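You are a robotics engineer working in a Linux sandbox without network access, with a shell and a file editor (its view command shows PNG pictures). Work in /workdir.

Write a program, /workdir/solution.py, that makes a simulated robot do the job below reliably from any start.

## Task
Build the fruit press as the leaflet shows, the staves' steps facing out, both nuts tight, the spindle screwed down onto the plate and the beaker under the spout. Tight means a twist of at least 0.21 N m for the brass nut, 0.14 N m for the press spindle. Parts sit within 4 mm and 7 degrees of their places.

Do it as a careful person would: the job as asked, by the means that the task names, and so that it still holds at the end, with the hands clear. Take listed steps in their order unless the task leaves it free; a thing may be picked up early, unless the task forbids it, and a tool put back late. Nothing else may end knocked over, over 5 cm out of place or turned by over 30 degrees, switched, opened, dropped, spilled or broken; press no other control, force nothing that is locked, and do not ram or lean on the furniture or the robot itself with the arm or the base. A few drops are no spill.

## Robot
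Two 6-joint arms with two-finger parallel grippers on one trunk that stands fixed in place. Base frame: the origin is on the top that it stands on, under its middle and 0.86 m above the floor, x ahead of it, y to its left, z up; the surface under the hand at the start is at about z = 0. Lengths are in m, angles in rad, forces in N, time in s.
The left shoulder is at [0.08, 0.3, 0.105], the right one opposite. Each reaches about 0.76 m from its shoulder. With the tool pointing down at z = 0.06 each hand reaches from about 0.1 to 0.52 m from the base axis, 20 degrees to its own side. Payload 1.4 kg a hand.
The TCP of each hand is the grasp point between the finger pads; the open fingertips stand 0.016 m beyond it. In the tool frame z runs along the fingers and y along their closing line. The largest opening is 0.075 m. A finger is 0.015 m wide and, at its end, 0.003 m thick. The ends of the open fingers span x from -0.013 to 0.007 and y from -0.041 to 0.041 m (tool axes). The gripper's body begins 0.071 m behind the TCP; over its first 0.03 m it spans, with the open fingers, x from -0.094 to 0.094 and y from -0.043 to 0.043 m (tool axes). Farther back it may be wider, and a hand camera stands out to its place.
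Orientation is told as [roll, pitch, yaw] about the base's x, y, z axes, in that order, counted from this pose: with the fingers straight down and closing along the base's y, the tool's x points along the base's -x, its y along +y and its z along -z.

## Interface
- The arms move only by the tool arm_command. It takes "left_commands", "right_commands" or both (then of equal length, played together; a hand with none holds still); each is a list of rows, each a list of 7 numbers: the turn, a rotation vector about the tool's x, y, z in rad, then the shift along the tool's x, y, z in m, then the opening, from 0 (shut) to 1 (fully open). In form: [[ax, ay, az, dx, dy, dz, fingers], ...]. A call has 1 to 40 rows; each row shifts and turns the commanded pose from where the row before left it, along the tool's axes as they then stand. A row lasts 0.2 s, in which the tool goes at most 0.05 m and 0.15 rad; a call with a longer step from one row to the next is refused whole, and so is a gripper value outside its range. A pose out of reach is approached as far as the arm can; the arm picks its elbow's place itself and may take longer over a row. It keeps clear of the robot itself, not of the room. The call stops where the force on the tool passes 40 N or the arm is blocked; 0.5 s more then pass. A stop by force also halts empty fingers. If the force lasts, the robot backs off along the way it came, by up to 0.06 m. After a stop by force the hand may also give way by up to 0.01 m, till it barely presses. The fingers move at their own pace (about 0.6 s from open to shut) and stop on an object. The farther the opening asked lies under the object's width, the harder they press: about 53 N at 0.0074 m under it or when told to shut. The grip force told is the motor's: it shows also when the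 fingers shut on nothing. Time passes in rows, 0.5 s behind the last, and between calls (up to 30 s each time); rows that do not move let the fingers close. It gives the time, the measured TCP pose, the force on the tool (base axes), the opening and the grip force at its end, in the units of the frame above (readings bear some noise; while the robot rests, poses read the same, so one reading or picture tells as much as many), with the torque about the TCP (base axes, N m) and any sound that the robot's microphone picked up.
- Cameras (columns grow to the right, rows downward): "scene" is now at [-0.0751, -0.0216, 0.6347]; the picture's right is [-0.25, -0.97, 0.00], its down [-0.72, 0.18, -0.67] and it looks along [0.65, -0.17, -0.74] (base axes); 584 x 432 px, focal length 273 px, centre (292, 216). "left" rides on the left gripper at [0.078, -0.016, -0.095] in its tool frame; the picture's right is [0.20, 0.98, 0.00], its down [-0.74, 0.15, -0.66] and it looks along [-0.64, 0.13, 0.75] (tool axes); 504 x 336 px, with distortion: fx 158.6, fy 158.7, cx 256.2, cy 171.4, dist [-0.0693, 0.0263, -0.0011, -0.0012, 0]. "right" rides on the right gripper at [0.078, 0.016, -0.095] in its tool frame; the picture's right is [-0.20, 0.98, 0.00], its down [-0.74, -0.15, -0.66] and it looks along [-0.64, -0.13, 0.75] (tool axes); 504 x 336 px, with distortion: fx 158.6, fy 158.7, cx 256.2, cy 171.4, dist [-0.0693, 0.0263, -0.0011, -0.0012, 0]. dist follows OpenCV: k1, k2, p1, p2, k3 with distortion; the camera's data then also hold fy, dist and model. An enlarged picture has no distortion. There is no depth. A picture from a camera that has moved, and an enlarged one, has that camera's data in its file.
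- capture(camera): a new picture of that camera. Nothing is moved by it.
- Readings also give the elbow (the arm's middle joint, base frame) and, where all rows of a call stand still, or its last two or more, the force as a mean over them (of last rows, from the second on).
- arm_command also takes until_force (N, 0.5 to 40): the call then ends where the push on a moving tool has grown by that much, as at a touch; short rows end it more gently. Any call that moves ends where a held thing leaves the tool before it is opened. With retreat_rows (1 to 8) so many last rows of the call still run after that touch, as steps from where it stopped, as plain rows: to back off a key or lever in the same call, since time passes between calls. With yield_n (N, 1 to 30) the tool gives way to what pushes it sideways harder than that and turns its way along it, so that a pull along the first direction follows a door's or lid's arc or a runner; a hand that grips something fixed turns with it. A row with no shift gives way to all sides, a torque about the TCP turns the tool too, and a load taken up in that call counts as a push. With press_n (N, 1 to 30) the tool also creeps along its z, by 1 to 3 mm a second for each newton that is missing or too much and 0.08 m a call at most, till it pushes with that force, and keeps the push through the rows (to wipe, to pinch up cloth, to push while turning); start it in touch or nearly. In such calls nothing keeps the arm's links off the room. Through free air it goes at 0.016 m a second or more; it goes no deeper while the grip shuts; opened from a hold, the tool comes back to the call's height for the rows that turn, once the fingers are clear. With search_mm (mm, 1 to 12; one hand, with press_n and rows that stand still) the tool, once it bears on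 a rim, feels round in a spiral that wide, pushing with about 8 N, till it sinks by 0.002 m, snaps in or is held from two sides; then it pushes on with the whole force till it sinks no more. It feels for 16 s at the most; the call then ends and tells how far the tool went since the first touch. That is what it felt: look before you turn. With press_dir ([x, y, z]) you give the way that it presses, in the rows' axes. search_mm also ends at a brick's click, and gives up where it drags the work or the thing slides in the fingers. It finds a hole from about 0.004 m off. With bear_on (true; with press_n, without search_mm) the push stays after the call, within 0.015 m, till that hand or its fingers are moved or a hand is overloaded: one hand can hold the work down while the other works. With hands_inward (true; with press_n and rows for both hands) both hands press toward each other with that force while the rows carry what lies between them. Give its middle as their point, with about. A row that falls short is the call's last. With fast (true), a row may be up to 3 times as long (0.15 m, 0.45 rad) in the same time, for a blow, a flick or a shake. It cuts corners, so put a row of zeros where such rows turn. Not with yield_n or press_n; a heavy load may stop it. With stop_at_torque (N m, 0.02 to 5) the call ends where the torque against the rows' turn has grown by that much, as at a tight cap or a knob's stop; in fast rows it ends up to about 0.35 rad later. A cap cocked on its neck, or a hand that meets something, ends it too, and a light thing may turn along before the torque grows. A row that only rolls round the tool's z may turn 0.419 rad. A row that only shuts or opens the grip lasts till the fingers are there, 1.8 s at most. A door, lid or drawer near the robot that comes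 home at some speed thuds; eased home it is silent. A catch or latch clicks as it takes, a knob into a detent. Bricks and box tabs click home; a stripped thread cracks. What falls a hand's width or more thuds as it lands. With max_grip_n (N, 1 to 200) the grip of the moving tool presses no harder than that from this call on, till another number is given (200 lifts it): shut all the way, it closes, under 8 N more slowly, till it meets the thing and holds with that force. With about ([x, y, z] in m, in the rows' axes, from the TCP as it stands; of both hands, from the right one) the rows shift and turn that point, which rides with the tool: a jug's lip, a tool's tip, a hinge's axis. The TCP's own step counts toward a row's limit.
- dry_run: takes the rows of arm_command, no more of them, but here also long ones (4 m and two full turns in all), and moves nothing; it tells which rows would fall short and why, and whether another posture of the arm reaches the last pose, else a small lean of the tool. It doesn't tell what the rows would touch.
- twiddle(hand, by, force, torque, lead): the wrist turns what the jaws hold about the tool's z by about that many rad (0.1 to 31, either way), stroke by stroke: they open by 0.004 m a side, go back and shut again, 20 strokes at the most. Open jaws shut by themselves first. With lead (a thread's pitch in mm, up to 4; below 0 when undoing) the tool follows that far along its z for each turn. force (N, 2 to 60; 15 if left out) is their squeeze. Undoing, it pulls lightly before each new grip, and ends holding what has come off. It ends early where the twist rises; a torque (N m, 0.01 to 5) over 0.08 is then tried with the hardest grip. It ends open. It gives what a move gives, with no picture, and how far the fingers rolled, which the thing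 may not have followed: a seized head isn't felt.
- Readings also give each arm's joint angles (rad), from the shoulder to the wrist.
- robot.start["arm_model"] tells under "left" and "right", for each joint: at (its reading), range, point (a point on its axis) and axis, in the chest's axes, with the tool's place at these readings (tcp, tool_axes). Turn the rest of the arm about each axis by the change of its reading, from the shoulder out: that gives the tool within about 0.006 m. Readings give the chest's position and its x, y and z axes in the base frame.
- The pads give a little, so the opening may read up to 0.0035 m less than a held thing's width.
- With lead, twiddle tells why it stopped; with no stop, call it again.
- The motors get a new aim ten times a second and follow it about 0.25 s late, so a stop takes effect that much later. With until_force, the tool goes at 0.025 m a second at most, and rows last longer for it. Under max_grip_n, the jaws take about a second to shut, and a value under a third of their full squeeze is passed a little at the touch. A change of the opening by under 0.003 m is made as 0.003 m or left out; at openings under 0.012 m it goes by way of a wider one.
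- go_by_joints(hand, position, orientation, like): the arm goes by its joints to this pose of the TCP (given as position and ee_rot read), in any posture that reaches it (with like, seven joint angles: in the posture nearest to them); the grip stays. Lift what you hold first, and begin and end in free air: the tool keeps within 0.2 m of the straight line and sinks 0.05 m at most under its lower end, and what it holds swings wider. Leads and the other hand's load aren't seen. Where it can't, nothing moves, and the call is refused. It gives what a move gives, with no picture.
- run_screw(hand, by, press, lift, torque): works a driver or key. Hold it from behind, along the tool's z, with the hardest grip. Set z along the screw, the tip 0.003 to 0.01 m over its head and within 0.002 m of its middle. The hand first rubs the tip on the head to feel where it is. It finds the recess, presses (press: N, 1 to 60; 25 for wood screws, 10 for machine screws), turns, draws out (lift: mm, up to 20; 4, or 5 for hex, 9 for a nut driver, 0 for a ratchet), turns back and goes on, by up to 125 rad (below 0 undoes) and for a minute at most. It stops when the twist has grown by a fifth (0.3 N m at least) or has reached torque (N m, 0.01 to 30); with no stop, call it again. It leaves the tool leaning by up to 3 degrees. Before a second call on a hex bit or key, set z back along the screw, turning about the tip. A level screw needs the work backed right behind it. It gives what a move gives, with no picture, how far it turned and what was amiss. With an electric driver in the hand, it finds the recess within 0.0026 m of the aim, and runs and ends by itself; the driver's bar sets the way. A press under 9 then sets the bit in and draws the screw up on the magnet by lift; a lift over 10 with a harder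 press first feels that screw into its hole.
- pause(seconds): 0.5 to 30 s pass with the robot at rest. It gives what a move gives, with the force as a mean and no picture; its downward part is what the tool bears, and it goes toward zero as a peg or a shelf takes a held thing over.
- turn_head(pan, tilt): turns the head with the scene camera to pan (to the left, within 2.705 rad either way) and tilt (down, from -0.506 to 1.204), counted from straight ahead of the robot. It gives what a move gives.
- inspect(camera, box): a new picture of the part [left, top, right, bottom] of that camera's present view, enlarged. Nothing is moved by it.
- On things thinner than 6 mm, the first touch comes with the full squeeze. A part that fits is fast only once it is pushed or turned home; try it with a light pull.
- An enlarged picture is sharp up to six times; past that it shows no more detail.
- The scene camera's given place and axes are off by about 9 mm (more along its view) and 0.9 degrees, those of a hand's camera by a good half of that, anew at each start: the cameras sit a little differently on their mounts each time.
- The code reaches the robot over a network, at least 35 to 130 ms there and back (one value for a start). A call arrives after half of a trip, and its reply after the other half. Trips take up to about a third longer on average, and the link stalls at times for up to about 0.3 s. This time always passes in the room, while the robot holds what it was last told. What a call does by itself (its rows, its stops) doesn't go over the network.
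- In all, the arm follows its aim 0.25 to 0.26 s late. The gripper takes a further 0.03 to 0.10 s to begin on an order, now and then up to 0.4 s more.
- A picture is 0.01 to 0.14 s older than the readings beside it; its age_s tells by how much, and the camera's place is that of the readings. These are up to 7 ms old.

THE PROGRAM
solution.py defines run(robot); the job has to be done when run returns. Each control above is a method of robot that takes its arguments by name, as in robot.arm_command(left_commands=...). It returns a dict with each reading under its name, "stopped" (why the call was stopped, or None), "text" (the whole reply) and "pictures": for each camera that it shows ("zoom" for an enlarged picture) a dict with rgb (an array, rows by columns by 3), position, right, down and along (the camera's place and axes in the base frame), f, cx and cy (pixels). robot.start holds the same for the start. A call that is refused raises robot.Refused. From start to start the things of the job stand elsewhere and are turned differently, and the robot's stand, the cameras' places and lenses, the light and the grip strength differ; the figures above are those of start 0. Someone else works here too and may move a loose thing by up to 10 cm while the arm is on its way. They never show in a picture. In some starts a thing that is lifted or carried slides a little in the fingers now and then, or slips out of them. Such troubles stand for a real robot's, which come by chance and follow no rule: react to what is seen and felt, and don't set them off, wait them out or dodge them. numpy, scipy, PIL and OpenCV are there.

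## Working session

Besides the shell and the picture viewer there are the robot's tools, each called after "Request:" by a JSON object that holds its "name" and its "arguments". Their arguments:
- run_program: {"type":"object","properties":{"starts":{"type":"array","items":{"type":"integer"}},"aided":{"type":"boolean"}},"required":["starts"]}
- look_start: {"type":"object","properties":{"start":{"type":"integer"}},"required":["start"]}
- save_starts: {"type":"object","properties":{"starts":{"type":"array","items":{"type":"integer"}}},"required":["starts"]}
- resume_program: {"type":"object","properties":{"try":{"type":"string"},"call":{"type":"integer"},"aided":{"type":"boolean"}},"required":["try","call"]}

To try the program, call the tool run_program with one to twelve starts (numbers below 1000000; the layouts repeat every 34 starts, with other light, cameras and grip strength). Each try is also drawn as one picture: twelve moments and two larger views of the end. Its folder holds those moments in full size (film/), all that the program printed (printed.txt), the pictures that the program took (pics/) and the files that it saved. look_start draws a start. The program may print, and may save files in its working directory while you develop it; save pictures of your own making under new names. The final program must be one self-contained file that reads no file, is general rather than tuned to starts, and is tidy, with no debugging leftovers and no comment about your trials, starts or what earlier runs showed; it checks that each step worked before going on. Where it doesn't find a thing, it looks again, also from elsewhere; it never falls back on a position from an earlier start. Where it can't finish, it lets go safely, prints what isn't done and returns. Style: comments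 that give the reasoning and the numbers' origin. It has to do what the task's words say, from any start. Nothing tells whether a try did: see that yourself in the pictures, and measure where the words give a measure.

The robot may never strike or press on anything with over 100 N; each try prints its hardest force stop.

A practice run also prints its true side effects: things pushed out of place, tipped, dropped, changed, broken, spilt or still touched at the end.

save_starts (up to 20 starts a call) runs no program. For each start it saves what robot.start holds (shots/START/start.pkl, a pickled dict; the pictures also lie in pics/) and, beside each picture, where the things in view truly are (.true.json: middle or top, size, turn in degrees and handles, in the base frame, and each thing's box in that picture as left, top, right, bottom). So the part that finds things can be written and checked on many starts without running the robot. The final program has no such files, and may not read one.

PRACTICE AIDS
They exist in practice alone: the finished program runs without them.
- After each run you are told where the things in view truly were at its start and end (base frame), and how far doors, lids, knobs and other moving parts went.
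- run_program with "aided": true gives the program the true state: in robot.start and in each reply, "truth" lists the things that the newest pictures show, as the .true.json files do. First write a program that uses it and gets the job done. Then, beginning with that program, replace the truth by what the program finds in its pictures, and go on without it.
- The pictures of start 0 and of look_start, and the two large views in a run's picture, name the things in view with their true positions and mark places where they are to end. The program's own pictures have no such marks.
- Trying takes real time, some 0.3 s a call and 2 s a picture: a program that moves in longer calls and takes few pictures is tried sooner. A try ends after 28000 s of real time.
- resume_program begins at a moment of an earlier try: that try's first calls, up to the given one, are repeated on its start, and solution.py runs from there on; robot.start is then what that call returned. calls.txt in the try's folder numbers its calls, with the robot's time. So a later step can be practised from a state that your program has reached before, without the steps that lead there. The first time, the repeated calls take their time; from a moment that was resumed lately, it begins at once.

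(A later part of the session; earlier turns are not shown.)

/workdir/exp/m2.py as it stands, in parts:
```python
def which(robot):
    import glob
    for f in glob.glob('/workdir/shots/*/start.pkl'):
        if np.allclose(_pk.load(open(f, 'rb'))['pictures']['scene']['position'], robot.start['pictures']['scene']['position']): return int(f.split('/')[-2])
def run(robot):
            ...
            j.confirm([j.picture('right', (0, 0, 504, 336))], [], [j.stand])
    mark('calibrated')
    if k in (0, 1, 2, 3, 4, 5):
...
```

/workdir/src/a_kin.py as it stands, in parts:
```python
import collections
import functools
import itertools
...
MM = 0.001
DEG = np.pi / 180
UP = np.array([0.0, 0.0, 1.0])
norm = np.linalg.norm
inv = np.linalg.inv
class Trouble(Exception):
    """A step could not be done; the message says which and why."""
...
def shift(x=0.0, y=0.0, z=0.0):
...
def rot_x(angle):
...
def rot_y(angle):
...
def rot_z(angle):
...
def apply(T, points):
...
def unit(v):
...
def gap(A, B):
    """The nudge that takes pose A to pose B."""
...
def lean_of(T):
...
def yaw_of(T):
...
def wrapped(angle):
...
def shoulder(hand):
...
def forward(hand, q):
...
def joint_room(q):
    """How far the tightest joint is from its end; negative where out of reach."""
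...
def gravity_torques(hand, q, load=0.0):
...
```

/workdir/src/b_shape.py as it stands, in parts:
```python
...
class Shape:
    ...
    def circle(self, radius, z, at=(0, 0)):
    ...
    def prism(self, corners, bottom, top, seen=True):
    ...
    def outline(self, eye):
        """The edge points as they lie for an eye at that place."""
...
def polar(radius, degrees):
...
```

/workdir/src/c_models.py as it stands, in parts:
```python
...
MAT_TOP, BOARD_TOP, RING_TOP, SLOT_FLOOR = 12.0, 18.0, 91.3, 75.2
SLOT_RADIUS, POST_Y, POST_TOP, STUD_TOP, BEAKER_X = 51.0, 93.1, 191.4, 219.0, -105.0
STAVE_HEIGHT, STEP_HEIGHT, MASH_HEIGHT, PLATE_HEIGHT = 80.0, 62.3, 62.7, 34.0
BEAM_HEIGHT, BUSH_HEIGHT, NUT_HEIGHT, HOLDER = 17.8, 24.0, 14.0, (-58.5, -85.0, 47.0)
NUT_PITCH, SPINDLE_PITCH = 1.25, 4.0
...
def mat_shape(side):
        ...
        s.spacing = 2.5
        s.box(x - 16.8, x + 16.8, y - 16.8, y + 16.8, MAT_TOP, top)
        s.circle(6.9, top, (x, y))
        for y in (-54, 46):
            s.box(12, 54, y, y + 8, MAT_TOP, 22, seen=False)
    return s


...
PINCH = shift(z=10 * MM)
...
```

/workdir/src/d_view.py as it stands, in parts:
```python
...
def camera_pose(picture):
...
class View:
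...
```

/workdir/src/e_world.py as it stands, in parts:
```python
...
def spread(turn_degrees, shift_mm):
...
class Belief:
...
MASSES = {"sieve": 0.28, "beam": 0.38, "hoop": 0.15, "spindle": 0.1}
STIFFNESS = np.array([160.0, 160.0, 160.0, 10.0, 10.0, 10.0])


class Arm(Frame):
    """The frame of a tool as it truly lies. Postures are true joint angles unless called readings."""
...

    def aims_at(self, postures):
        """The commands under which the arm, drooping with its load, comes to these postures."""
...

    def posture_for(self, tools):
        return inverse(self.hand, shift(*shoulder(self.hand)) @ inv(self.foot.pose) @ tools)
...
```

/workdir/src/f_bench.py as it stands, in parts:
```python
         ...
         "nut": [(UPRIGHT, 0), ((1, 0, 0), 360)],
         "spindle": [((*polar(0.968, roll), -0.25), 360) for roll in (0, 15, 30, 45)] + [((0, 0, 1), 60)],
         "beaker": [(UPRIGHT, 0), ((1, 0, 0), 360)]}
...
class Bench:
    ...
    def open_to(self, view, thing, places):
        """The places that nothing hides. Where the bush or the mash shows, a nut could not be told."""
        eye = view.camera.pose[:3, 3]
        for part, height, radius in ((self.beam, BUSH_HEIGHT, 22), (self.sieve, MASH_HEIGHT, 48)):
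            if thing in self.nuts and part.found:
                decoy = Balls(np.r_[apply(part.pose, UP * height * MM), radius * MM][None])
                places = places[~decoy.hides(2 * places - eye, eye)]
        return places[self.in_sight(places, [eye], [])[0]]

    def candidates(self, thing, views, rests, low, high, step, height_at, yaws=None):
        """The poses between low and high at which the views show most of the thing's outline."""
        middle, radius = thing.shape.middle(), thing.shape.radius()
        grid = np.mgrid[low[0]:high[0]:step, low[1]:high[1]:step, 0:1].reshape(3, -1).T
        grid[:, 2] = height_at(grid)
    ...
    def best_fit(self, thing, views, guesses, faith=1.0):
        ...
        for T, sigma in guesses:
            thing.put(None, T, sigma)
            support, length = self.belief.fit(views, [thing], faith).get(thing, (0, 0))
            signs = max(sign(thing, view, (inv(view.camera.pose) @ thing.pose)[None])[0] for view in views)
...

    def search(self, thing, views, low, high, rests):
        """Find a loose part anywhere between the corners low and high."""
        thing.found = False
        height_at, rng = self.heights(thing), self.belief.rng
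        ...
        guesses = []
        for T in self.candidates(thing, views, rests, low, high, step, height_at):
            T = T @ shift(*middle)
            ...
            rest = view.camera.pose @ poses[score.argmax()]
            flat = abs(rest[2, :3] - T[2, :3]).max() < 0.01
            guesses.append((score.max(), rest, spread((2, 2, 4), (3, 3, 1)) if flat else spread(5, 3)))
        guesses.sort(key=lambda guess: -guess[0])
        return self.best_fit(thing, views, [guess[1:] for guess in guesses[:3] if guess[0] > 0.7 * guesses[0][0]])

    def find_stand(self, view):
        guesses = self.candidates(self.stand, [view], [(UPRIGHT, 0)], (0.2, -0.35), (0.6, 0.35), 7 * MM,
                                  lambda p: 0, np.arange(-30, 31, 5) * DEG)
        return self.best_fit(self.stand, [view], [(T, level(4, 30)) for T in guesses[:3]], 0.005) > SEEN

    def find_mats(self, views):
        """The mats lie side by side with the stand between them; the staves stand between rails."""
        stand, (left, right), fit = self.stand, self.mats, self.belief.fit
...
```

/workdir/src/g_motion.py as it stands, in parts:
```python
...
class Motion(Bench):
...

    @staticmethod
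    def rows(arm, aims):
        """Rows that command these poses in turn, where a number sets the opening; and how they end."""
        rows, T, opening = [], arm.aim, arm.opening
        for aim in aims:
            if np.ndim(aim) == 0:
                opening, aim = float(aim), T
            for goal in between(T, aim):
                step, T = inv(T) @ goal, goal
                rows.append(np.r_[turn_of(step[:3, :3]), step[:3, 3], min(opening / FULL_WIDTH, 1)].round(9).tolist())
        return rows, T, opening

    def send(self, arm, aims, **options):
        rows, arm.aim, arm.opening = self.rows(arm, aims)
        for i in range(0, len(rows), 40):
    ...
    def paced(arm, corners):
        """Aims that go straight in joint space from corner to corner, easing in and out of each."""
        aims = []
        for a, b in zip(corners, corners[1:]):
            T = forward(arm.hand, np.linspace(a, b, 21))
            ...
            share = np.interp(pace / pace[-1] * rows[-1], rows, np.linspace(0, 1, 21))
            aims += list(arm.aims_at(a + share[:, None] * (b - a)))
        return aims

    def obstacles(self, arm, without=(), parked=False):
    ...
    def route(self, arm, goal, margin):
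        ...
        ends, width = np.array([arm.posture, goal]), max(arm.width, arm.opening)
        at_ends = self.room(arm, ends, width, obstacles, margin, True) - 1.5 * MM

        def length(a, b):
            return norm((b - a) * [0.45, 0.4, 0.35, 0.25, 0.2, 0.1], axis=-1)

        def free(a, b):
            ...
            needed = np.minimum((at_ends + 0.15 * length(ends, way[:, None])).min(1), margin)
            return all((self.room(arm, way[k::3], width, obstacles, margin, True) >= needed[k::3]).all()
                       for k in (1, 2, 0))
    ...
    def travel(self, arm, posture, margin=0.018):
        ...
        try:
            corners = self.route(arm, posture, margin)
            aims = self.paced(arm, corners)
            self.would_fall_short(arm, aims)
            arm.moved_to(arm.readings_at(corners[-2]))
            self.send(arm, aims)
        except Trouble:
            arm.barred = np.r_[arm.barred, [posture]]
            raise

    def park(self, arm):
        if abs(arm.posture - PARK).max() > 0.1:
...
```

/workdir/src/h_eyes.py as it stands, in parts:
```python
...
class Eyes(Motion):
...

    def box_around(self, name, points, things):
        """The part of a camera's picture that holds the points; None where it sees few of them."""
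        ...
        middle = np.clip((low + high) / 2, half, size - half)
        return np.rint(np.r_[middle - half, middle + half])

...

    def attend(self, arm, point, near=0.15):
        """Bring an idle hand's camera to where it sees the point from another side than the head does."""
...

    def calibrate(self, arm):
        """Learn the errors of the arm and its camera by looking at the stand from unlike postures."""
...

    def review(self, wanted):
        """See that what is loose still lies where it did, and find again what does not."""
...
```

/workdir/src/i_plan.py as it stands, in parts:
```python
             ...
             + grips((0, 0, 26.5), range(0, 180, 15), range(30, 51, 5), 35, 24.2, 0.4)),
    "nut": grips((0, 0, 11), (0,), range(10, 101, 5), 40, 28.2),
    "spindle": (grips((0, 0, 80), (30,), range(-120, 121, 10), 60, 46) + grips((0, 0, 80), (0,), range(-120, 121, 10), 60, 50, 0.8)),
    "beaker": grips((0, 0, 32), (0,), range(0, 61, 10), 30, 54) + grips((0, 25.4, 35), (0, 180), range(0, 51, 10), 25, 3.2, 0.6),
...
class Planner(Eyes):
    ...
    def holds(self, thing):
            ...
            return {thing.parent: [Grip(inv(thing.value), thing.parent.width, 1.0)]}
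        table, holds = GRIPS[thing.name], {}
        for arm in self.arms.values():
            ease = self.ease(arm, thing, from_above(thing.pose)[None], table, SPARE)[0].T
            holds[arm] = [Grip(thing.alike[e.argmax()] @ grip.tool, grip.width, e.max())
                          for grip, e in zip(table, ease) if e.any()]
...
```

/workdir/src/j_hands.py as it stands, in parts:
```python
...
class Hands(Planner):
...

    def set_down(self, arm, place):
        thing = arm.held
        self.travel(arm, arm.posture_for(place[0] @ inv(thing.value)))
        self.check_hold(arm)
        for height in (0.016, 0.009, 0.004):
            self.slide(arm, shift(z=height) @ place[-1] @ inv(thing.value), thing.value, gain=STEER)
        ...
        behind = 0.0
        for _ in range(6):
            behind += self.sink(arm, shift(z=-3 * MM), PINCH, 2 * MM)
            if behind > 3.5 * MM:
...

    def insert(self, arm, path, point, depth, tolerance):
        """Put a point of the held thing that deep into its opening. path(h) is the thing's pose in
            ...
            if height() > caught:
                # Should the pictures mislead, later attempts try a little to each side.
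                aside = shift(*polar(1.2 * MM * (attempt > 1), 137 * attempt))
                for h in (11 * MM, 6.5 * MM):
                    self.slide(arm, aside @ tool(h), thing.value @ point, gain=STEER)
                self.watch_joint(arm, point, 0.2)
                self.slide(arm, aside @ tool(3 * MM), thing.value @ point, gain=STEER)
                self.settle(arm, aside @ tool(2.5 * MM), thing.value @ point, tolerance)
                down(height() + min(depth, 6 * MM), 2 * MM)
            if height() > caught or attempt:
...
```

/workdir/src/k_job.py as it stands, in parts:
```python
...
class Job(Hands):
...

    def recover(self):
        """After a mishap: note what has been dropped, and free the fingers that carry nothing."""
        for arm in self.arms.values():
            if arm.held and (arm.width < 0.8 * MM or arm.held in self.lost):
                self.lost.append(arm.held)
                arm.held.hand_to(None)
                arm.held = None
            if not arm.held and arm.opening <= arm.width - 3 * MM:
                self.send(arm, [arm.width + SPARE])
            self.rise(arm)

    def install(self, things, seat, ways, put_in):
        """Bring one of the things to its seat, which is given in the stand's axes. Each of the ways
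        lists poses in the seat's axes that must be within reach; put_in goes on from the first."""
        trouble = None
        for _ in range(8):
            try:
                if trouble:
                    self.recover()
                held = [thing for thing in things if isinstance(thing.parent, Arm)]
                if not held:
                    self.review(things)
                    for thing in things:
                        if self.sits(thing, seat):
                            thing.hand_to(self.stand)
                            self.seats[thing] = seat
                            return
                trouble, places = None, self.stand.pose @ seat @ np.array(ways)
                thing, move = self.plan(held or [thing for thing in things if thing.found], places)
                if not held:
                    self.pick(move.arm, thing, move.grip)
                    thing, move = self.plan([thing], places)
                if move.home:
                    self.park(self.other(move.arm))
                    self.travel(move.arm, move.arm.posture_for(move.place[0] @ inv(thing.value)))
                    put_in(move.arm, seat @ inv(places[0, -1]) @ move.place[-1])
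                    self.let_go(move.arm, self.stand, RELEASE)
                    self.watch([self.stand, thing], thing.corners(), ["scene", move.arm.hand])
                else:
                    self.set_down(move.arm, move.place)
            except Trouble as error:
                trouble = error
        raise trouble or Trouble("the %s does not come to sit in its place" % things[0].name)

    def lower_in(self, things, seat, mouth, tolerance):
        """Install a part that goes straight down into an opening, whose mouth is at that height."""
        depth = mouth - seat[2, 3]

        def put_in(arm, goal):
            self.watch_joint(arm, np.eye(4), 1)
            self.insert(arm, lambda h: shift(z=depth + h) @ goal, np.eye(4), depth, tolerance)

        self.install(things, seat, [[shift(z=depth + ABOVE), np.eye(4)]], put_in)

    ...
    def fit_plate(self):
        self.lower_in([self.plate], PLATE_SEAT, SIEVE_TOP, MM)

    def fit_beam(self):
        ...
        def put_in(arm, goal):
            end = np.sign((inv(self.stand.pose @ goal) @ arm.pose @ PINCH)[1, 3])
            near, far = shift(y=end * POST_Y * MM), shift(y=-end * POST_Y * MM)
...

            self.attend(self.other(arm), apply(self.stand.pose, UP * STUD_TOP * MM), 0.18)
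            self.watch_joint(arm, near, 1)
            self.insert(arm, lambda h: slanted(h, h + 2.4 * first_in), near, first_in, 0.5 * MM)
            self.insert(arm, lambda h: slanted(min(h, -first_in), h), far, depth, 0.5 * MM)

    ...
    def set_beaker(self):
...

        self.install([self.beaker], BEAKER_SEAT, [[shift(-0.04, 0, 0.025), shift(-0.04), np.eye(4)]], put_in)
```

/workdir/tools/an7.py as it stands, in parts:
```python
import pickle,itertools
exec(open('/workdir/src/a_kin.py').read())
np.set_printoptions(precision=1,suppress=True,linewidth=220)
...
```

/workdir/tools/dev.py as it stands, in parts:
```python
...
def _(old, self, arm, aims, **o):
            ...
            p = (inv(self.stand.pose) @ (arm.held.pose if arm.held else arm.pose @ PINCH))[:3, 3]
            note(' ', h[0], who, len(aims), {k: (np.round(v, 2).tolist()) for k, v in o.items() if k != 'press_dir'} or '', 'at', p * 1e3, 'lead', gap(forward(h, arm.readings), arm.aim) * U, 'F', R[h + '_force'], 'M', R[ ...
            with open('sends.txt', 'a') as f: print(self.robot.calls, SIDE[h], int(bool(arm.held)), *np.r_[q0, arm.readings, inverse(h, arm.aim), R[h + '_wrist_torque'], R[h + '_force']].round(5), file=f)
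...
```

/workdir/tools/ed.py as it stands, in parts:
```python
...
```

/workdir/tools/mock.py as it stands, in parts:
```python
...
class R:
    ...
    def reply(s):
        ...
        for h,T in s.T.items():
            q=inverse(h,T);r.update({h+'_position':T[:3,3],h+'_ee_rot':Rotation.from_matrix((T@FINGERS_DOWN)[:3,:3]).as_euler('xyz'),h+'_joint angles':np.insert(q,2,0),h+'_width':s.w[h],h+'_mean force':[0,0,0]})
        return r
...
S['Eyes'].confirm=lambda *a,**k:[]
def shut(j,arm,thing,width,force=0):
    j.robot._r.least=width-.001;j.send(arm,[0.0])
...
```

```bash
cd /workdir && python - <<'E'
exec(open('tools/ed.py').read())
# --- models: holder with a hole
sub('src/c_models.py','''        s.box(x - 16.8, x + 16.8, y - 16.8, y + 16.8, MAT_TOP, top)
        s.circle(6.9, top, (x, y))
''','''        s.box(x - 16.8, x + 16.8, y - 16.8, y + 16.8, MAT_TOP, top)
        s.solids.pop()
        for a in range(45, 360, 90):
            s.prism([np.add((x, y), polar(r, a + b)) for r in (10, 23.7) for b in (0, 90)], MAT_TOP, top, seen=False)
        s.circle(6.9, top, (x, y))
''')
# --- friction feed-forward
cut('src/e_world.py','    def aims_at','    def posture_for','''    def aims_along(self, postures):
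        """The commands under which the arm passes these postures, for all its friction and its load."""
        leads = [np.zeros(6)]
        for step in np.diff(postures, axis=0, prepend=[self.posture]):
            leads.append(np.clip(leads[-1] + step, -FRICTION, FRICTION))
        droop = (self.weight_on_joints(postures) - gravity_torques(self.hand, postures)) / STIFFNESS
        return list(forward(self.hand, self.readings_at(postures) - droop + leads[1:]))

''')
sub('src/e_world.py','''10.0, 10.0, 10.0])
''','''10.0, 10.0, 10.0])
# A moving joint trails its command by about so many rad.
FRICTION = np.array([0.005, 0.007, 0.009, 0.007, 0.008, 0.007])
''')
sub('src/g_motion.py','''        aims = []
        for a, b in zip(corners''','''        postures = []
        for a, b in zip(corners''')
sub('src/g_motion.py','''            aims += list(arm.aims_at(a + share[:, None] * (b - a)))
        return aims
''','''            postures += list(a + share[:, None] * (b - a))
        return arm.aims_along(np.array(postures))
''')
sub('src/g_motion.py','''margin, True) - 1.5 * MM
''','''margin, True) - 1.5 * MM
        if at_ends[1] < -6 * MM:
            raise Trouble("something is in the %s arm's way" % arm.hand)
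''')
sub('src/g_motion.py','''            return all((self.room''','''            if arm.held is self.sieve and (arm.frames_at(way)[6] @ arm.held.value)[:, 2, 2].min() < np.cos(35 * DEG):
                return False
            return all((self.room''')
# --- search
sub('src/f_bench.py','for roll in (0, 15, 30, 45)]','for roll in (0, 30)]')
sub('src/f_bench.py','''        for part, height, radius in ((self.beam, BUSH_HEIGHT, 22), (self.sieve, MASH_HEIGHT, 48)):
''','''        for part, height, radius in [(self.beam, BUSH_HEIGHT, 22), (self.sieve, MASH_HEIGHT, 48),
                                     *((nut, 8, 16) for nut in self.nuts)]:
''')
sub('src/f_bench.py','Where the bush or the mash shows, a nut could not be told.','Where other brass or the mash shows, a nut could not be told.')
sub('src/f_bench.py','return places[self.in_sight(places, [eye], [])[0]]','return places[self.in_sight(places, [eye], [part for part in self.parts if part.parent is thing])[0]]')
sub('src/f_bench.py','''    def search(self, thing, views, low, high, rests):
        """Find a loose part anywhere between the corners low and high."""
''','''    def search(self, thing, views, area, hints=()):
        """Find a part that rests anywhere among the points of the area, or sticks near one of the hinted poses."""
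''')
sub('src/f_bench.py','self.candidates(thing, views, rests, low, high, step, height_at):','self.candidates(thing, views, RESTS[thing.name], area, step, height_at):')
sub('src/f_bench.py','''    def candidates(self, thing, views, rests, low, high, step, height_at, yaws=None):
        """The poses between low and high at which the views show most of the thing's outline."""
        middle, radius = thing.shape.middle(), thing.shape.radius()
''','''    def candidates(self, thing, views, rests, area, step, height_at, yaws=None):
        """The poses in the area at which the views show most of the thing's outline."""
        middle, radius, low, high = thing.shape.middle(), thing.shape.radius(), area.min(0), area.max(0)
''')
sub('src/f_bench.py','''spread((2, 2, 4), (3, 3, 1)) if flat else spread(5, 3)))
''','''spread((2, 2, 4), (3, 3, 1)) if flat else spread(6, 3)))
''')
sub('src/f_bench.py','flat = abs(rest[2, :3] - T[2, :3]).max() < 0.01','flat = abs(rest[2, :3] - T[2, :3]).max() < 0.01 and thing is not self.spindle')
sub('src/f_bench.py','''        return self.best_fit(thing, views, [guess[1:] for guess in guesses[:3] if guess[0] > 0.7 * guesses[0][0]])
''','''        return self.best_fit(thing, views, [guess[1:] for guess in guesses[:4] if guess[0] > 0.7 * guesses[0][0]]
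                             + [(T, spread((3, 3, 8), (2, 2, 5))) for T in hints])
''')
cut('src/f_bench.py','    def find_stand','    def find_mats','''    def find_stand(self, view):
        self.stand.found = False
        guesses = self.candidates(self.stand, [view], [(UPRIGHT, 0)], np.array([(0.2, -0.35), (0.6, 0.35)]), 7 * MM,
                                  lambda p: 0, np.arange(-40, 41, 5) * DEG)
        return self.best_fit(self.stand, [view], [(T, level(4, 30)) for T in guesses[:3]], 0.005) > SEEN

''')
sub('src/f_bench.py','''            thing.put(None, T, sigma)
''','''            thing.put(None, T, np.zeros(6))
            thing.loosen(sigma, pivot=apply(T, thing.shape.middle()))
''')
# --- eyes
cut('src/h_eyes.py','    def attend','    def calibrate','''    def attend(self, arm, point, near=0.15, slant=1.45, other=None):
        """Bring an idle hand's camera to where it sees the point from another side than the other
        camera does, which is the head's unless given. False where there is no room for that."""
        postures = self.lookouts(arm, point, near, near + 0.12, 0.04, slant)
        if len(postures):
            eyes = (arm.frames_at(postures)[6] @ arm.mount)[:, :3, 3]
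            around = [thing for thing in self.parts if norm(thing.corners().mean(0) - point) < 0.01]
            seen = self.in_sight(cloud(point, 0.015), eyes, [arm, *arm.fingers.values(), *around]).mean(1)
            across = norm(np.cross(unit(eyes - point), unit((other or self.head).pose[:3, 3] - point)), axis=1)
            effort = norm(eyes - point, axis=1) * (3 + norm(postures - arm.posture, axis=1))
            self.travel(arm, postures[(seen ** 2 * (across + 0.1) / np.sqrt(effort)).argmax()], 0.03)
        return len(postures) > 0

    def survey(self):
        """Raise both arms out of the head's view and find the stand, the mats and the larger parts."""
        for arm in self.arms.values():
            raised = np.array([arm.posture[0], -0.2, 1.7, 1.2, np.pi / 2, 0])
            self.send(arm, self.paced(arm, [arm.posture, raised, PARK]))
        for pan, tilt in ((0.0, 0.95), (0.15, 0.85), (-0.15, 1.05)):
            self.take_in(self.robot.turn_head(pan=pan, tilt=tilt))
            picture = self.robot.capture(camera="scene")["pictures"]["scene"]
            told = camera_pose(picture)
            self.head.put(None, told, spread(1.2, (8, 8, 14)), told[:3, :3])
            if self.find_stand(View(picture, self.head)):
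                break
        else:
            raise Trouble("the stand is not to be seen")
        views = self.sweep("scene", self.work_area())
        self.find_mats(views)
        for part in (self.sieve, self.plate, self.beaker):
            self.search(part, views, self.work_area())

    def work_area(self):
        return apply(self.stand.pose, cloud((-0.06, 0, 0.04), np.array([0.23, 0.44, 0.04])))

    def sweep(self, name, points):
        """Overlapping pictures, enlarged four times, that cover the points."""
        box = self.box_around(name, points, self.belief.frames, False)
        if box is None:
            return []
        size = np.array(self.robot.start["pictures"][name]["rgb"].shape[1::-1])
        tile = size // 4
        counts = np.ceil((box[2:] - box[:2] - tile).clip(0) / (tile - 28)).astype(int) + 1
        places = [(np.arange(n) - (n - 1) / 2) for n in counts]
        corners = (box[:2] + box[2:] - tile) / 2 + np.array(list(itertools.product(*places))) * (tile - 28)
        return [self.picture(name, np.r_[corner, corner + tile]) for corner in corners.clip(0, size - tile)]

''')
sub('src/h_eyes.py','def box_around(self, name, points, things):','def box_around(self, name, points, things, framed=True):')
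sub('src/h_eyes.py','return np.rint(np.r_[middle - half, middle + half])','return np.rint(np.r_[middle - half, middle + half] if framed else np.r_[low, high])')
cut('src/h_eyes.py','    def review',None,'''    def review(self, wanted, hints=()):
        """See that what is loose still lies where it did, and find again what does not."""
        known = [thing for thing in [self.stand, *self.parts]
                 if thing.found and thing not in self.seats and not isinstance(thing.parent, Arm)]
        views = self.views_of(np.concatenate([thing.corners() for thing in known]), self.belief.frames, ["scene"])
        before = self.belief.saved()
        support = self.belief.fit(views, known)
        self.belief.restore(before)
        missing = [] if any(thing.found for thing in wanted) else wanted[:1]
        for thing in known:
            if thing in self.lost or support.get(thing, (1, 0))[0] < SEEN:
                views = self.views_of(cloud(thing.corners().mean(0), thing.shape.radius()), [thing], ["scene"])
                if self.confirm(views, [thing]) if views else thing in self.lost:
                    missing.append(thing)
        self.lost = []
        if missing:
            self.find(missing, hints)
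        if not any(thing.found for thing in wanted):
            raise Trouble("the %s is nowhere to be seen" % wanted[0].name)

    def nearest_arm(self, point):
        return min((arm for arm in self.arms.values() if not arm.held), key=lambda arm: norm(shoulder(arm.hand) - point))

    def find(self, things, hints=()):
        """Look for the things with the head's camera and then, place by place, with the hands' cameras."""
        for arm in self.arms.values():
            self.park(arm)
        if self.stand in things and not self.find_stand(
                View(self.robot.capture(camera="scene")["pictures"]["scene"], self.head)):
            raise Trouble("the stand is not to be seen")
        last = {thing: (thing if thing.pose[:3, 3].any() else self.mats[thing is not self.beaker]).corners().mean(0)
                for thing in things if thing in self.parts}
        for thing in last:
            thing.found = False
        holder = [self.mats[1].pose @ shift(HOLDER[0] * MM, HOLDER[1] * MM, MAT_TOP * MM) @ rot_z(a * DEG)
                  for a in (0, 20, 40)]
        hints = {thing: [*hints, *holder * (thing is self.spindle)] for thing in last}
        stops = list(apply(self.mats[0].pose, np.mgrid[-0.21:0.04:3j, -0.72:0.18:8j, 0.02:1].reshape(3, -1).T))
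        area, name = self.work_area(), "scene"
        while stops and not all(thing.found for thing in last):
            views = self.sweep(name, area)
            for thing in [t for t in last if not t.found and views and self.search(t, views, area, hints[t]) > SEEN]:
                thing.found = self.examine(thing, hints[thing])
            missing = [place for thing, place in last.items() if not thing.found]
            if missing:
                stop = stops.pop(cdist(stops, missing).min(1).argmin())
                arm = self.nearest_arm(stop)
                self.park(self.other(arm))
                self.attend(arm, stop, 0.2, 0.6)
                area, name = cloud(stop, np.array([0.09, 0.09, 0.01])), arm.hand

    def examine(self, thing, hints):
        """Make sure of a find, and of the way it lies, by looking at it closely from two sides."""
        point, radius = thing.corners().mean(0), thing.shape.radius()
        arm = self.nearest_arm(point)
        self.park(self.other(arm))
        self.attend(arm, point, 0.14 + radius, 0.6)
        views = self.views_of(cloud(point, radius), [thing], ["scene", arm.hand])
        if not views or self.search(thing, views, cloud(point, 0.025), hints) < (SEEN if thing.name in SIGNS else 0.45):
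            return False
        self.attend(arm, point, 0.14 + radius, 1.0, arm.camera)
        return not self.confirm(self.views_of(thing.corners(), [thing], [arm.hand]), [thing])


''')
E
grep -n "aims_at" -r src exp tools | head
```

```text
(no output)
```

```bash
cd /workdir && python - <<'E'
exec(open('tools/ed.py').read())
sub('src/j_hands.py','''                for h in (11 * MM, 6.5 * MM):
                    self.slide(arm, aside @ tool(h), thing.value @ point, gain=STEER)
                self.watch_joint(arm, point, 0.2)
                self.slide(arm, aside @ tool(3 * MM), thing.value @ point, gain=STEER)
                self.settle(arm, aside @ tool(2.5 * MM), thing.value @ point, tolerance)
''','''                self.line_up(arm, tool, point, tolerance, attempt)
''')
cut('src/j_hands.py','                # Should the pictures mislead','                self.line_up')
sub('src/j_hands.py','''    def insert(self''','''    def line_up(self, arm, tool, point, tolerance, attempt):
        """Bring the point of the held thing just over its opening; tool(h) has it h above the mouth.
        Should the pictures mislead, later attempts try a little to each side."""
        thing, aside = arm.held, shift(*polar(1.2 * MM * (attempt > 1), 137 * attempt))
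        for h in (11 * MM, 6.5 * MM):
            self.slide(arm, aside @ tool(h), thing.value @ point, gain=STEER)
        self.watch_joint(arm, point, 0.2)
        self.slide(arm, aside @ tool(3 * MM), thing.value @ point, gain=STEER)
        self.settle(arm, aside @ tool(2.5 * MM), thing.value @ point, tolerance)

    def insert(self''')
sub('src/j_hands.py','''    def set_down(self, arm, place):
        thing = arm.held
        self.travel(arm, arm.posture_for(place[0] @ inv(thing.value)))
        self.check_hold(arm)
''','''    def regain(self, arm):
        """Find a part again that has swung round between the pads; False if it does not show."""
        thing, pinch = arm.held, arm.pose @ PINCH
        self.attend(self.other(arm), pinch[:3, 3], 0.2)
        views = self.views_of(cloud(pinch[:3, 3], 1.5 * thing.shape.radius()), [thing])
        swings = pinch @ rot_y(np.arange(-96, 97, 12) * DEG) @ inv(PINCH) @ thing.value
        shows = bool(views) and self.best_fit(thing, views, [(T, spread(5, 5)) for T in swings]) > SEEN
        thing.found = True
        thing.hand_to(arm)
        self.park(self.other(arm))
        return shows

    def set_down(self, arm, place, seen=True):
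        thing = arm.held
        self.travel(arm, arm.posture_for(place[0] @ inv(thing.value)))
        if seen:
            self.check_hold(arm)
''')
sub('src/j_hands.py','''        for _ in range(6):
            behind +=''','''        for _ in range(10):
            behind +=''')
sub('src/i_plan.py','''            ease = self.ease(arm, thing, from_above(thing.pose)[None], table, SPARE)[0].T
''','''            ease = self.ease(arm, thing, from_above(thing.pose, lift)[None], table, SPARE)[0].T
''')
sub('src/i_plan.py','''        table, holds = GRIPS[thing.name], {}
''','''        table, holds = GRIPS[thing.name], {}
        lift = 2 * HOVER if thing is self.spindle and lean_of(thing.pose) < 0.5 else HOVER
''')
sub('src/i_plan.py','''(grips((0, 0, 80), (30,), range(-120, 121, 10), 60, 46) + grips((0, 0, 80), (0,), range(-120, 121, 10), 60, 50, 0.8)),''','''grips((0, 0, 83), range(0, 60, 15), range(-120, 121, 10), 60, 50),''')
sub('src/i_plan.py','grips((0, 0, 11), (0,)','grips((0, 0, 12), (0,)')
cut('src/k_job.py','    def recover','    def install','''    def recover(self):
        """After a mishap: see what has become of a load, and free the fingers that carry nothing."""
        for arm in self.arms.values():
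            if arm.held and arm.width < 0.8 * MM:
                self.lost.append(arm.held)
                arm.held.hand_to(None)
                arm.held = None
            if not arm.held and arm.opening < max(arm.width - 3 * MM, MM):
                self.send(arm, [arm.width + SPARE])
            self.rise(arm)
            if arm.held in self.lost:
                self.lost = [thing for thing in self.lost if thing is not arm.held]
                if not self.regain(arm):
                    self.put_away(arm)
        if self.stand in self.lost:
            self.review([self.stand])

    def put_away(self, arm):
        """Set a load down on any free spot, by feel."""
        move = self.best_move(arm.held, self.holds(arm.held), self.spots(arm.held))
        if move.score:
            self.set_down(arm, move.place, False)

''')
cut('src/k_job.py','        trouble = None\n','    def lower_in','''        trouble = None
        for arm in self.arms.values():
            arm.barred = arm.barred[:1]
        for _ in range(10):
            try:
                if trouble:
                    self.recover()
                held = [thing for thing in things if isinstance(thing.parent, Arm)]
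                if not held:
                    self.review(things, [self.stand.pose @ seat])
                    for thing in things:
                        if self.sits(thing, seat):
                            thing.hand_to(self.stand)
                            self.seats[thing] = seat
                            return
                trouble, places = None, self.stand.pose @ seat @ np.array(way)[None]
                thing, move = self.plan(held or [thing for thing in things if thing.found], places)
                if not held:
                    with self.attempt(move.arm, shift(z=HOVER) @ thing.pose @ move.grip.tool):
                        self.pick(move.arm, thing, move.grip)
                    thing, move = self.plan([thing], places)
                self.park(self.other(move.arm))
                with self.attempt(move.arm, move.place[0] @ move.grip.tool):
                    if move.home:
                        self.travel(move.arm, move.arm.posture_for(move.place[0] @ inv(thing.value)))
                        put_in(move.arm, seat @ inv(places[0, -1]) @ move.place[-1])
                    else:
                        self.set_down(move.arm, move.place)
                if move.arm.held:
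                    self.let_go(move.arm, self.stand, RELEASE)
                    self.watch([self.stand, thing], thing.corners(), ["scene", move.arm.hand])
            except Trouble as error:
                trouble = error
        raise trouble or Trouble("the %s does not come to sit in its place" % things[0].name)

''')
sub('src/k_job.py','''    def install(self, things, seat, ways, put_in):
        """Bring one of the things to its seat, which is given in the stand's axes. Each of the ways
        lists poses in the seat's axes that must be within reach; put_in goes on from the first."""
''','''    @staticmethod
    @contextlib.contextmanager
    def attempt(arm, tool):
        """What fails from this pose of the tool is next tried from another."""
        try:
            yield
        except Trouble:
            arm.barred = np.r_[arm.barred, [np.nan_to_num(arm.posture_for(tool))]]
            raise

    def install(self, things, seat, way, put_in):
        """Bring one of the things to its seat, which is given in the stand's axes. The way lists
        poses in the seat's axes that must be within reach; put_in goes on from the first."""
''')
sub('src/a_kin.py','import functools','import contextlib\nimport functools')
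cut('src/g_motion.py','        try:\n            corners','    def park','''        corners = self.route(arm, posture, margin)
        aims = self.paced(arm, corners)
        self.would_fall_short(arm, aims)
        arm.moved_to(arm.readings_at(corners[-2]))
        self.send(arm, aims)

''')
sub('src/k_job.py','[[shift(z=depth + ABOVE), np.eye(4)]]','[shift(z=depth + ABOVE), np.eye(4)]',2)
sub('src/k_job.py','[[shift(-0.04, 0, 0.025), shift(-0.04), np.eye(4)]]','[shift(-0.04, 0, 0.025), shift(-0.04), np.eye(4)]')
sub('src/k_job.py','self.lower_in([self.plate], PLATE_SEAT, SIEVE_TOP, MM)','self.lower_in([self.plate], shift(*apply(self.sieve.value, 0.07 * UP)[:2]) @ PLATE_SEAT, SIEVE_TOP, MM)')
cut('src/k_job.py','            end = np.sign(','            self.attend(self.other(arm), apply','''            def slanted(first, first_height, second_height):
                slope = (first_height - second_height) / (2 * first[1, 3])
                return goal @ first @ shift(z=depth + first_height) @ rot_x(slope) @ inv(first)

            def comfort(first):
                tool = self.stand.pose @ slanted(first, 0.012, 0.024) @ inv(self.beam.value)
                nearness = np.sign(first[1, 3] * (inv(self.beam.value) @ PINCH)[1, 3])
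                return min(freedom(arm.readings_at(arm.posture_for(tool))), 0.08) + 0.005 * nearness

            near = max((shift(y=end * POST_Y * MM) for end in (1, -1)), key=comfort)
''')
sub('src/k_job.py','slanted(h, h + 2.4','slanted(near, h, h + 2.4')
sub('src/k_job.py','slanted(min(h, -first_in), h), far,','slanted(near, min(h, -first_in), h), inv(near),')
E
cat > exp/m3.py <<'E'


def which(robot):
    import glob
    for f in glob.glob('/workdir/shots/*/start.pkl'):
        if np.allclose(_pk.load(open(f, 'rb'))['pictures']['scene']['position'], robot.start['pictures']['scene']['position']): return int(f.split('/')[-2])
class J(Job):
    def longest_stroke(self, arm, thing, way, table):
        offsets = rot_z(np.arange(72 // len(thing.alike)) * 5 * DEG)
        ease = self.ease(arm, thing, way @ offsets[:, None], [g._replace(liking=1) for g in table], SPARE)
        runs = [np.zeros(len(table))]
        for row in np.tile(ease.swapaxes(0, 1).reshape(72, -1), (2, 1)):
            runs.append((runs[-1] + 1) * (row > 0.25))
        k, g = np.unravel_index(np.argmax(runs[1:]), (144, len(table)))
        return (runs[k + 1][g] - 1) * 5 * DEG, table[g]._replace(tool=rot_z(k * 5 * DEG) @ table[g].tool)

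    def arc(self, arm, tool, a, b, pace):
        share = np.cumsum([0.3, 0.65] + [1] * int(abs(b - a) / pace) + [0.6, 0.2])
        postures = arm.posture_for(np.array([tool(a + (b - a) * s) for s in share / share[-1]]))
        postures = postures[np.minimum.accumulate(joint_room(arm.readings_at(postures))) > 0.02]
        return arm.aims_along(postures) if len(postures) else []

    def screw(self, things, at, mouth, foot, pitch, grip_n, tight):
        def put_in(arm, goal):
            thing = arm.held; up = shift(z=mouth - foot); I = np.eye(4)
            def tool(h, angle=0.0): return self.stand.pose @ shift(z=h) @ up @ goal @ rot_z(-angle) @ inv(thing.value)
            self.watch_joint(arm, I, 1)
            mark('over ' + thing.name)
            for attempt in range(4):
                self.line_up(arm, tool, I, 0.5 * MM, attempt)
                for _ in range(2):
                    self.send(arm, between(arm.aim, shift(z=-7 * MM) @ arm.aim, 2 * MM)); arm.strain(2); self.watch_joint(arm, I, 0.3)
                h = (inv(self.stand.pose) @ thing.pose)[2, 3] - mouth; note('RESTS AT', h * 1e3)
                try: self.send(arm, self.arc(arm, lambda a: tool(h - 7 * MM, a), 0, 80 * DEG, 0.07), stop_at_torque=0.3)
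                except Stopped: pass
                a = yaw_of(inv(thing.pose) @ self.stand.pose @ goal)
                arm.strain(2); self.unsettle(self.stand, .2); self.watch_joint(arm, I, 0.5)
                z = arm.pose[2, 3]; h = (inv(self.stand.pose) @ thing.pose)[2, 3] - mouth
                self.send(arm, between(arm.aim, shift(z=forward(arm.hand, arm.readings)[2, 3] - arm.aim[2, 3] + 14 * MM) @ arm.aim, 4 * MM))
                note('PULL', h * 1e3, (arm.pose[2, 3] - z) * 1e3); arm.strain(2); self.watch_joint(arm, I, 0.5)
                if arm.pose[2, 3] - z < 4 * MM or attempt and h < -MM: break
                self.send(arm, self.arc(arm, lambda a: tool(0.012, a), a, 0, 0.13))
            self.send(arm, between(arm.aim, shift(z=-16 * MM) @ arm.aim, 4 * MM))
            self.let_go(arm, self.stand, SPARE)
            self.watch([self.stand, thing], thing.corners(), ['scene', arm.hand])
            mark('started ' + thing.name)
            self.run_down(thing, at, foot, pitch, grip_n, tight)
        up = shift(z=mouth - foot)
        self.install(things, at @ shift(z=foot), [up @ shift(z=ABOVE), *(up @ rot_z(-np.arange(0, 81, 20) * DEG)), up], put_in)

    def run_down(self, thing, at, foot, pitch, grip_n, tight):
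        way = self.stand.pose @ at @ np.array([shift(z=thing.value[2, 3] + 0.012), shift(z=foot)])
        table = [g for g in GRIPS[thing.name] if abs(g.tool[1, 2]) < 0.01 and g.tool[0, 2] > 0.3 and g.tool[2, 2] < -.1]
        (span, grip), arm = max(((self.longest_stroke(a, thing, way, table), a) for a in self.arms.values()), key=lambda s: s[0][0])
        note('STROKE', arm.hand, span / DEG, np.arccos(-grip.tool[2, 2]) / DEG)
        def tool(a): return self.stand.pose @ at @ shift(z=max(thing.value[2, 3] - pitch * a / 6.28, foot)) @ rot_z(-a) @ grip.tool
        def angle(): return wrapped(yaw_of(grip.tool @ inv(arm.pose) @ self.stand.pose) - 1) + 1
        self.park(self.other(arm)); self.rise(arm); arm.opening = grip.width + SPARE + 4 * MM
        self.travel(arm, arm.posture_for(shift(z=0.012) @ tool(0)))
        self.slide(arm, tool(0), PINCH); stops = 0
        for n in range(int(1.3 * (thing.value[2, 3] - foot) / pitch * 6.28 / span) + 3):
            self.settle(arm, tool(0), PINCH, 2 * MM)
            self.shut(arm, thing, grip.width, grip_n)
            try: self.send(arm, self.arc(arm, tool, 0, span, 0.135), stop_at_torque=0.15); stop = ''
            except Stopped: stop = 'STOP'
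            a = angle(); m = self.miss(arm, tool(a), PINCH) * U; M = self.reply[arm.hand + '_wrist_torque']
            self.send(arm, [grip.width + SPARE + 4 * MM] + self.arc(arm, tool, a, 0, 0.135))
            S = self.stand.pose
            self.unsettle(self.stand, 0.15); thing.loosen(spread((0.2, 0.2, 0 if thing.round else 20), (0.1, 0.1, pitch / MM / 3)))
            self.watch([self.stand, thing], cloud(thing.corners().mean(0), 0.04), ['scene', arm.hand] if n % 3 == 0 else [arm.hand])
            note('TURN', n, stop, '%.0f' % (a / DEG), 'left %.2f' % ((thing.value[2, 3] - foot) * 1e3), 'Mz', M[2], 'miss', m, 'stand', (gap(S, self.stand.pose) * U)[2:5])
            stops += bool(stop) and thing.value[2, 3] - foot < 2 * MM
            if n % 4 == 3: mark('turn')
            if stops: break
        mark('down ' + thing.name)
        self.rise(arm)

def run(robot):
    j = begin(J, robot); k = which(robot)
    j.survey()
    L, R = j.arms.values()
    for arm in (L, R):
        j.park(j.other(arm)); j.calibrate(arm)
    j.find([p for p in j.parts if not p.found])
    for p in j.parts[11:]: note('FOUND', p.name, p.found, (inv(j.mats[1].pose) @ p.pose)[:3, 3] * 1e3, lean_of(p.pose) / DEG)
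    mark('calibrated')
    g = {1: 8, 4: 15, 6: 25, 10: 8, 11: 15, 12: 25, 13: 12, 14: 12}[k]
    for step in (j.fit_sieve, j.fit_plate, j.fit_beam,
                 lambda: j.screw([n for n in j.nuts if n not in j.seats], shift(y=-POST_Y * MM), STUD_TOP * MM, (POST_TOP + BEAM_HEIGHT) * MM, NUT_PITCH * MM, g, .3),
                 lambda: j.screw([j.spindle], np.eye(4), (POST_TOP + BUSH_HEIGHT) * MM, PLATE_SEAT[2, 3] + PLATE_HEIGHT * MM, SPINDLE_PITCH * MM, g * .6, .2)):
        try: step()
        except Trouble as e:
            print(e)
            if j.beam not in j.seats: break
E
python tools/build.py exp/m3.py 1700 && (OMP_NUM_THREADS=1 timeout 500 python tools/mock.py 1 2>&1 | tail -8 | cut -c1-300; grep -E "FOUND|PLAN|STROKE|TROUBLE" /tmp/mock/log.txt | cut -c1-130 | head -40)
```

```text
1 mat 0.68 0.81 0.75 0.76 0.80 0.73 0.73 0.72 0.69 hoop 0.78 stand 0.83 mat 0.64 0.79 0.67 beam 0.71 [ 0.5 -0.1 -0.1  0.6 -0.3 -1.4] t 0.6 1.8
   
sie 2s P...; pla 2s P...; the beam does not come to sit in its place
101.24716186523438
271 183/72/72 FOUND sieve True [-63.5  79.7  12.1] 0.16699156138317803
271 183/72/72 FOUND plate True [-211.9   76.7    9.9] 0.19360456355687836
271 183/72/72 FOUND beam True [33.8  0.  22. ] 2.831646840510158e-06
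271 183/72/72 FOUND beaker True [-218.   445.7   11.7] 0.6793765540104243
271 183/72/72 FOUND spindle False [-53.4   9.9  13.9] 75.30618538610437
271 183/72/72 FOUND nut False [-214.   -35.3   11.6] 3.0884885964531263
271 183/72/72 FOUND nut False [-264.2  -29.1   -0.2] 2.938178763777375
273 183/72/72 PLAN sieve 11 left score 0.95 home w 3 tilt 40 [39.9 -0.  76. ]
285 192/73/73 PLAN sieve 11 left score 0.98 home w 2 tilt 40 [39.9  0.3 76.4]
312 207/75/75 PLAN plate 12 left score 0.83 home w 22 tilt 40 [ 0. -0. 28.]
324 216/76/76 PLAN plate 12 left score 0.99 home w 21 tilt 40 [ 0.   0.  28.5]
348 228/78/78 PLAN beam 13 right score 0.78 home w 28 tilt 45 [0. 0. 9.]
362 238/78/78 PLAN beam 13 right score 0.88 home w 27 tilt 45 [0.  0.  9.5]
398 258/80/80 PLAN beam 13 right score 0.83 home w 28 tilt 50 [0. 0. 9.]
412 267/81/81 PLAN beam 13 right score 0.93 home w 27 tilt 50 [0.  0.  9.5]
448 284/83/83 PLAN beam 13 right score 0.83 home w 28 tilt 50 [0. 0. 9.]
462 293/83/83 PLAN beam 13 right score 0.93 home w 27 tilt 50 [-0.  -0.   9.5]
496 307/86/85 PLAN beam 13 right score 0.83 home w 28 tilt 50 [0. 0. 9.]
510 315/86/86 PLAN beam 13 right score 0.93 home w 27 tilt 50 [-0.  -0.1  9.5]
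546 331/88/88 PLAN beam 13 right score 0.83 home w 28 tilt 50 [0. 0. 9.]
560 338/89/89 PLAN beam 13 right score 0.93 home w 27 tilt 50 [-0.  -0.1  9.5]
596 355/91/91 PLAN beam 13 right score 0.83 home w 28 tilt 50 [0. 0. 9.]
610 363/91/91 PLAN beam 13 right score 0.93 home w 27 tilt 50 [-0.  -0.1  9.5]
646 378/94/94 PLAN beam 13 right score 0.83 home w 28 tilt 50 [0. 0. 9.]
660 385/94/94 PLAN beam 13 right score 0.93 home w 27 tilt 50 [-0.  -0.1  9.5]
696 400/97/96 PLAN beam 13 right score 0.83 home w 28 tilt 50 [0. 0. 9.]
710 406/97/97 PLAN beam 13 right score 0.93 home w 27 tilt 50 [-0.  -0.1  9.5]
746 422/99/99 PLAN beam 13 right score 0.83 home w 28 tilt 50 [0. 0. 9.]
760 429/100/100 PLAN beam 13 right score 0.93 home w 27 tilt 50 [-0.  -0.1  9.5]
796 444/102/102 PLAN beam 13 right score 0.83 home w 28 tilt 50 [0. 0. 9.]
810 451/102/102 PLAN beam 13 right score 0.93 home w 27 tilt 50 [-0.  -0.1  9.5]
844 466/104/104 TROUBLE the beam does not come to sit in its place
```

```bash
cd /workdir && python - <<'E'
exec(open('tools/ed.py').read())
sub('tools/mock.py',"def shut(","""_ex=S['Eyes'].examine
def ex(j,t,h):
    T=t.pose;_ex(j,t,h);t.put(None,T,spread(0,0));return True
S['Eyes'].examine=ex
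S['Job'].sits=lambda j,t,seat:t.found and norm((inv(j.stand.pose@seat)@t.pose)[:3,3])<.03
def shut(""")
E
OMP_NUM_THREADS=1 timeout 500 python tools/mock.py 1 2>&1 | tail -8 | cut -c1-300; grep -E "PLAN|STROKE|TROUBLE|TURN 1 |PULL" /tmp/mock/log.txt | cut -c1-130 | tail -n +7| head -30
```

```text
1 mat 0.68 0.81 0.75 0.76 0.80 0.73 0.73 0.72 0.69 hoop 0.78 stand 0.83 mat 0.64 0.79 0.67 beam 0.71 [ 0.5 -0.1 -0.1  0.6 -0.3 -1.4] t 0.6 1.7
   
sie 2s P...; pla 2s P...; bea 3s P.....; nut 3s P...........; spi 4s P...........!; 55.29387545585632
222 172/51/51 PLAN nut 16 right score 0.52 home w 28 tilt 50 [ 0.  0. 12.]
234 182/51/52 PLAN nut 16 right score 0.96 home w 27 tilt 50 [-0.1  0.  12.5]
258 198/52/53 PULL -17.882156230161623 14.147416220271602
279 213/53/53 PULL -17.879695436397753 14.147417853740297
286 216/53/53 STROKE right 125.00000000000001 54.99999999999999
293 221/54/54 PLAN spindle 15 left score 0.21 home w 50 tilt 100 [ 0.  0. 83.]
306 239/54/55 PLAN spindle 15 left score 0.44 home w 49 tilt 100 [-0.5 -0.1 83.1]
327 258/55/55 PULL -13.975366096765807 13.781817624787585
347 272/55/55 PULL -13.992909019435478 13.781872699397402
355 274/56/56 STROKE left 110.0 70.0
355 274/57/57 TROUBLE the left arm finds no clear way
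```

```bash
cd /workdir && sed -i 's/int(1.3 \* (thing.value\[2, 3\] - foot)/int(1.3 * max(thing.value[2, 3] - foot, 0)/' exp/m3.py && python tools/build.py exp/m3.py 1600 && OMP_NUM_THREADS=1 timeout 500 python tools/mock.py 4 2>&1 | tail -3 | cut -c1-300; grep -E "STROKE|TROUBLE|TURN 1 " /tmp/mock/log.txt | cut -c1-130 | head
```

```text
   
sie 3s P...; pla 2s P...; bea 3s P.....; nut 5s P...........; the spindle is nowhere to be seen
362.7915983200073
469 278/72/72 STROKE right 125.00000000000001 50.0
481 304/73/73 TURN 1  125 left -9.86 Mz 0.04 miss [ 0.3  0.3 -0.  -1.1  0.3 -0.4] stand [0. 0. 0.]
685 388/103/103 TROUBLE the spindle is nowhere to be seen
879 477/133/133 TROUBLE the spindle is nowhere to be seen
1082 580/164/164 TROUBLE the spindle is nowhere to be seen
1286 676/194/194 TROUBLE the spindle is nowhere to be seen
1484 777/223/223 TROUBLE the spindle is nowhere to be seen
1688 881/252/252 TROUBLE the spindle is nowhere to be seen
1890 973/281/281 TROUBLE the spindle is nowhere to be seen
2088 1067/309/309 TROUBLE the spindle is nowhere to be seen
```

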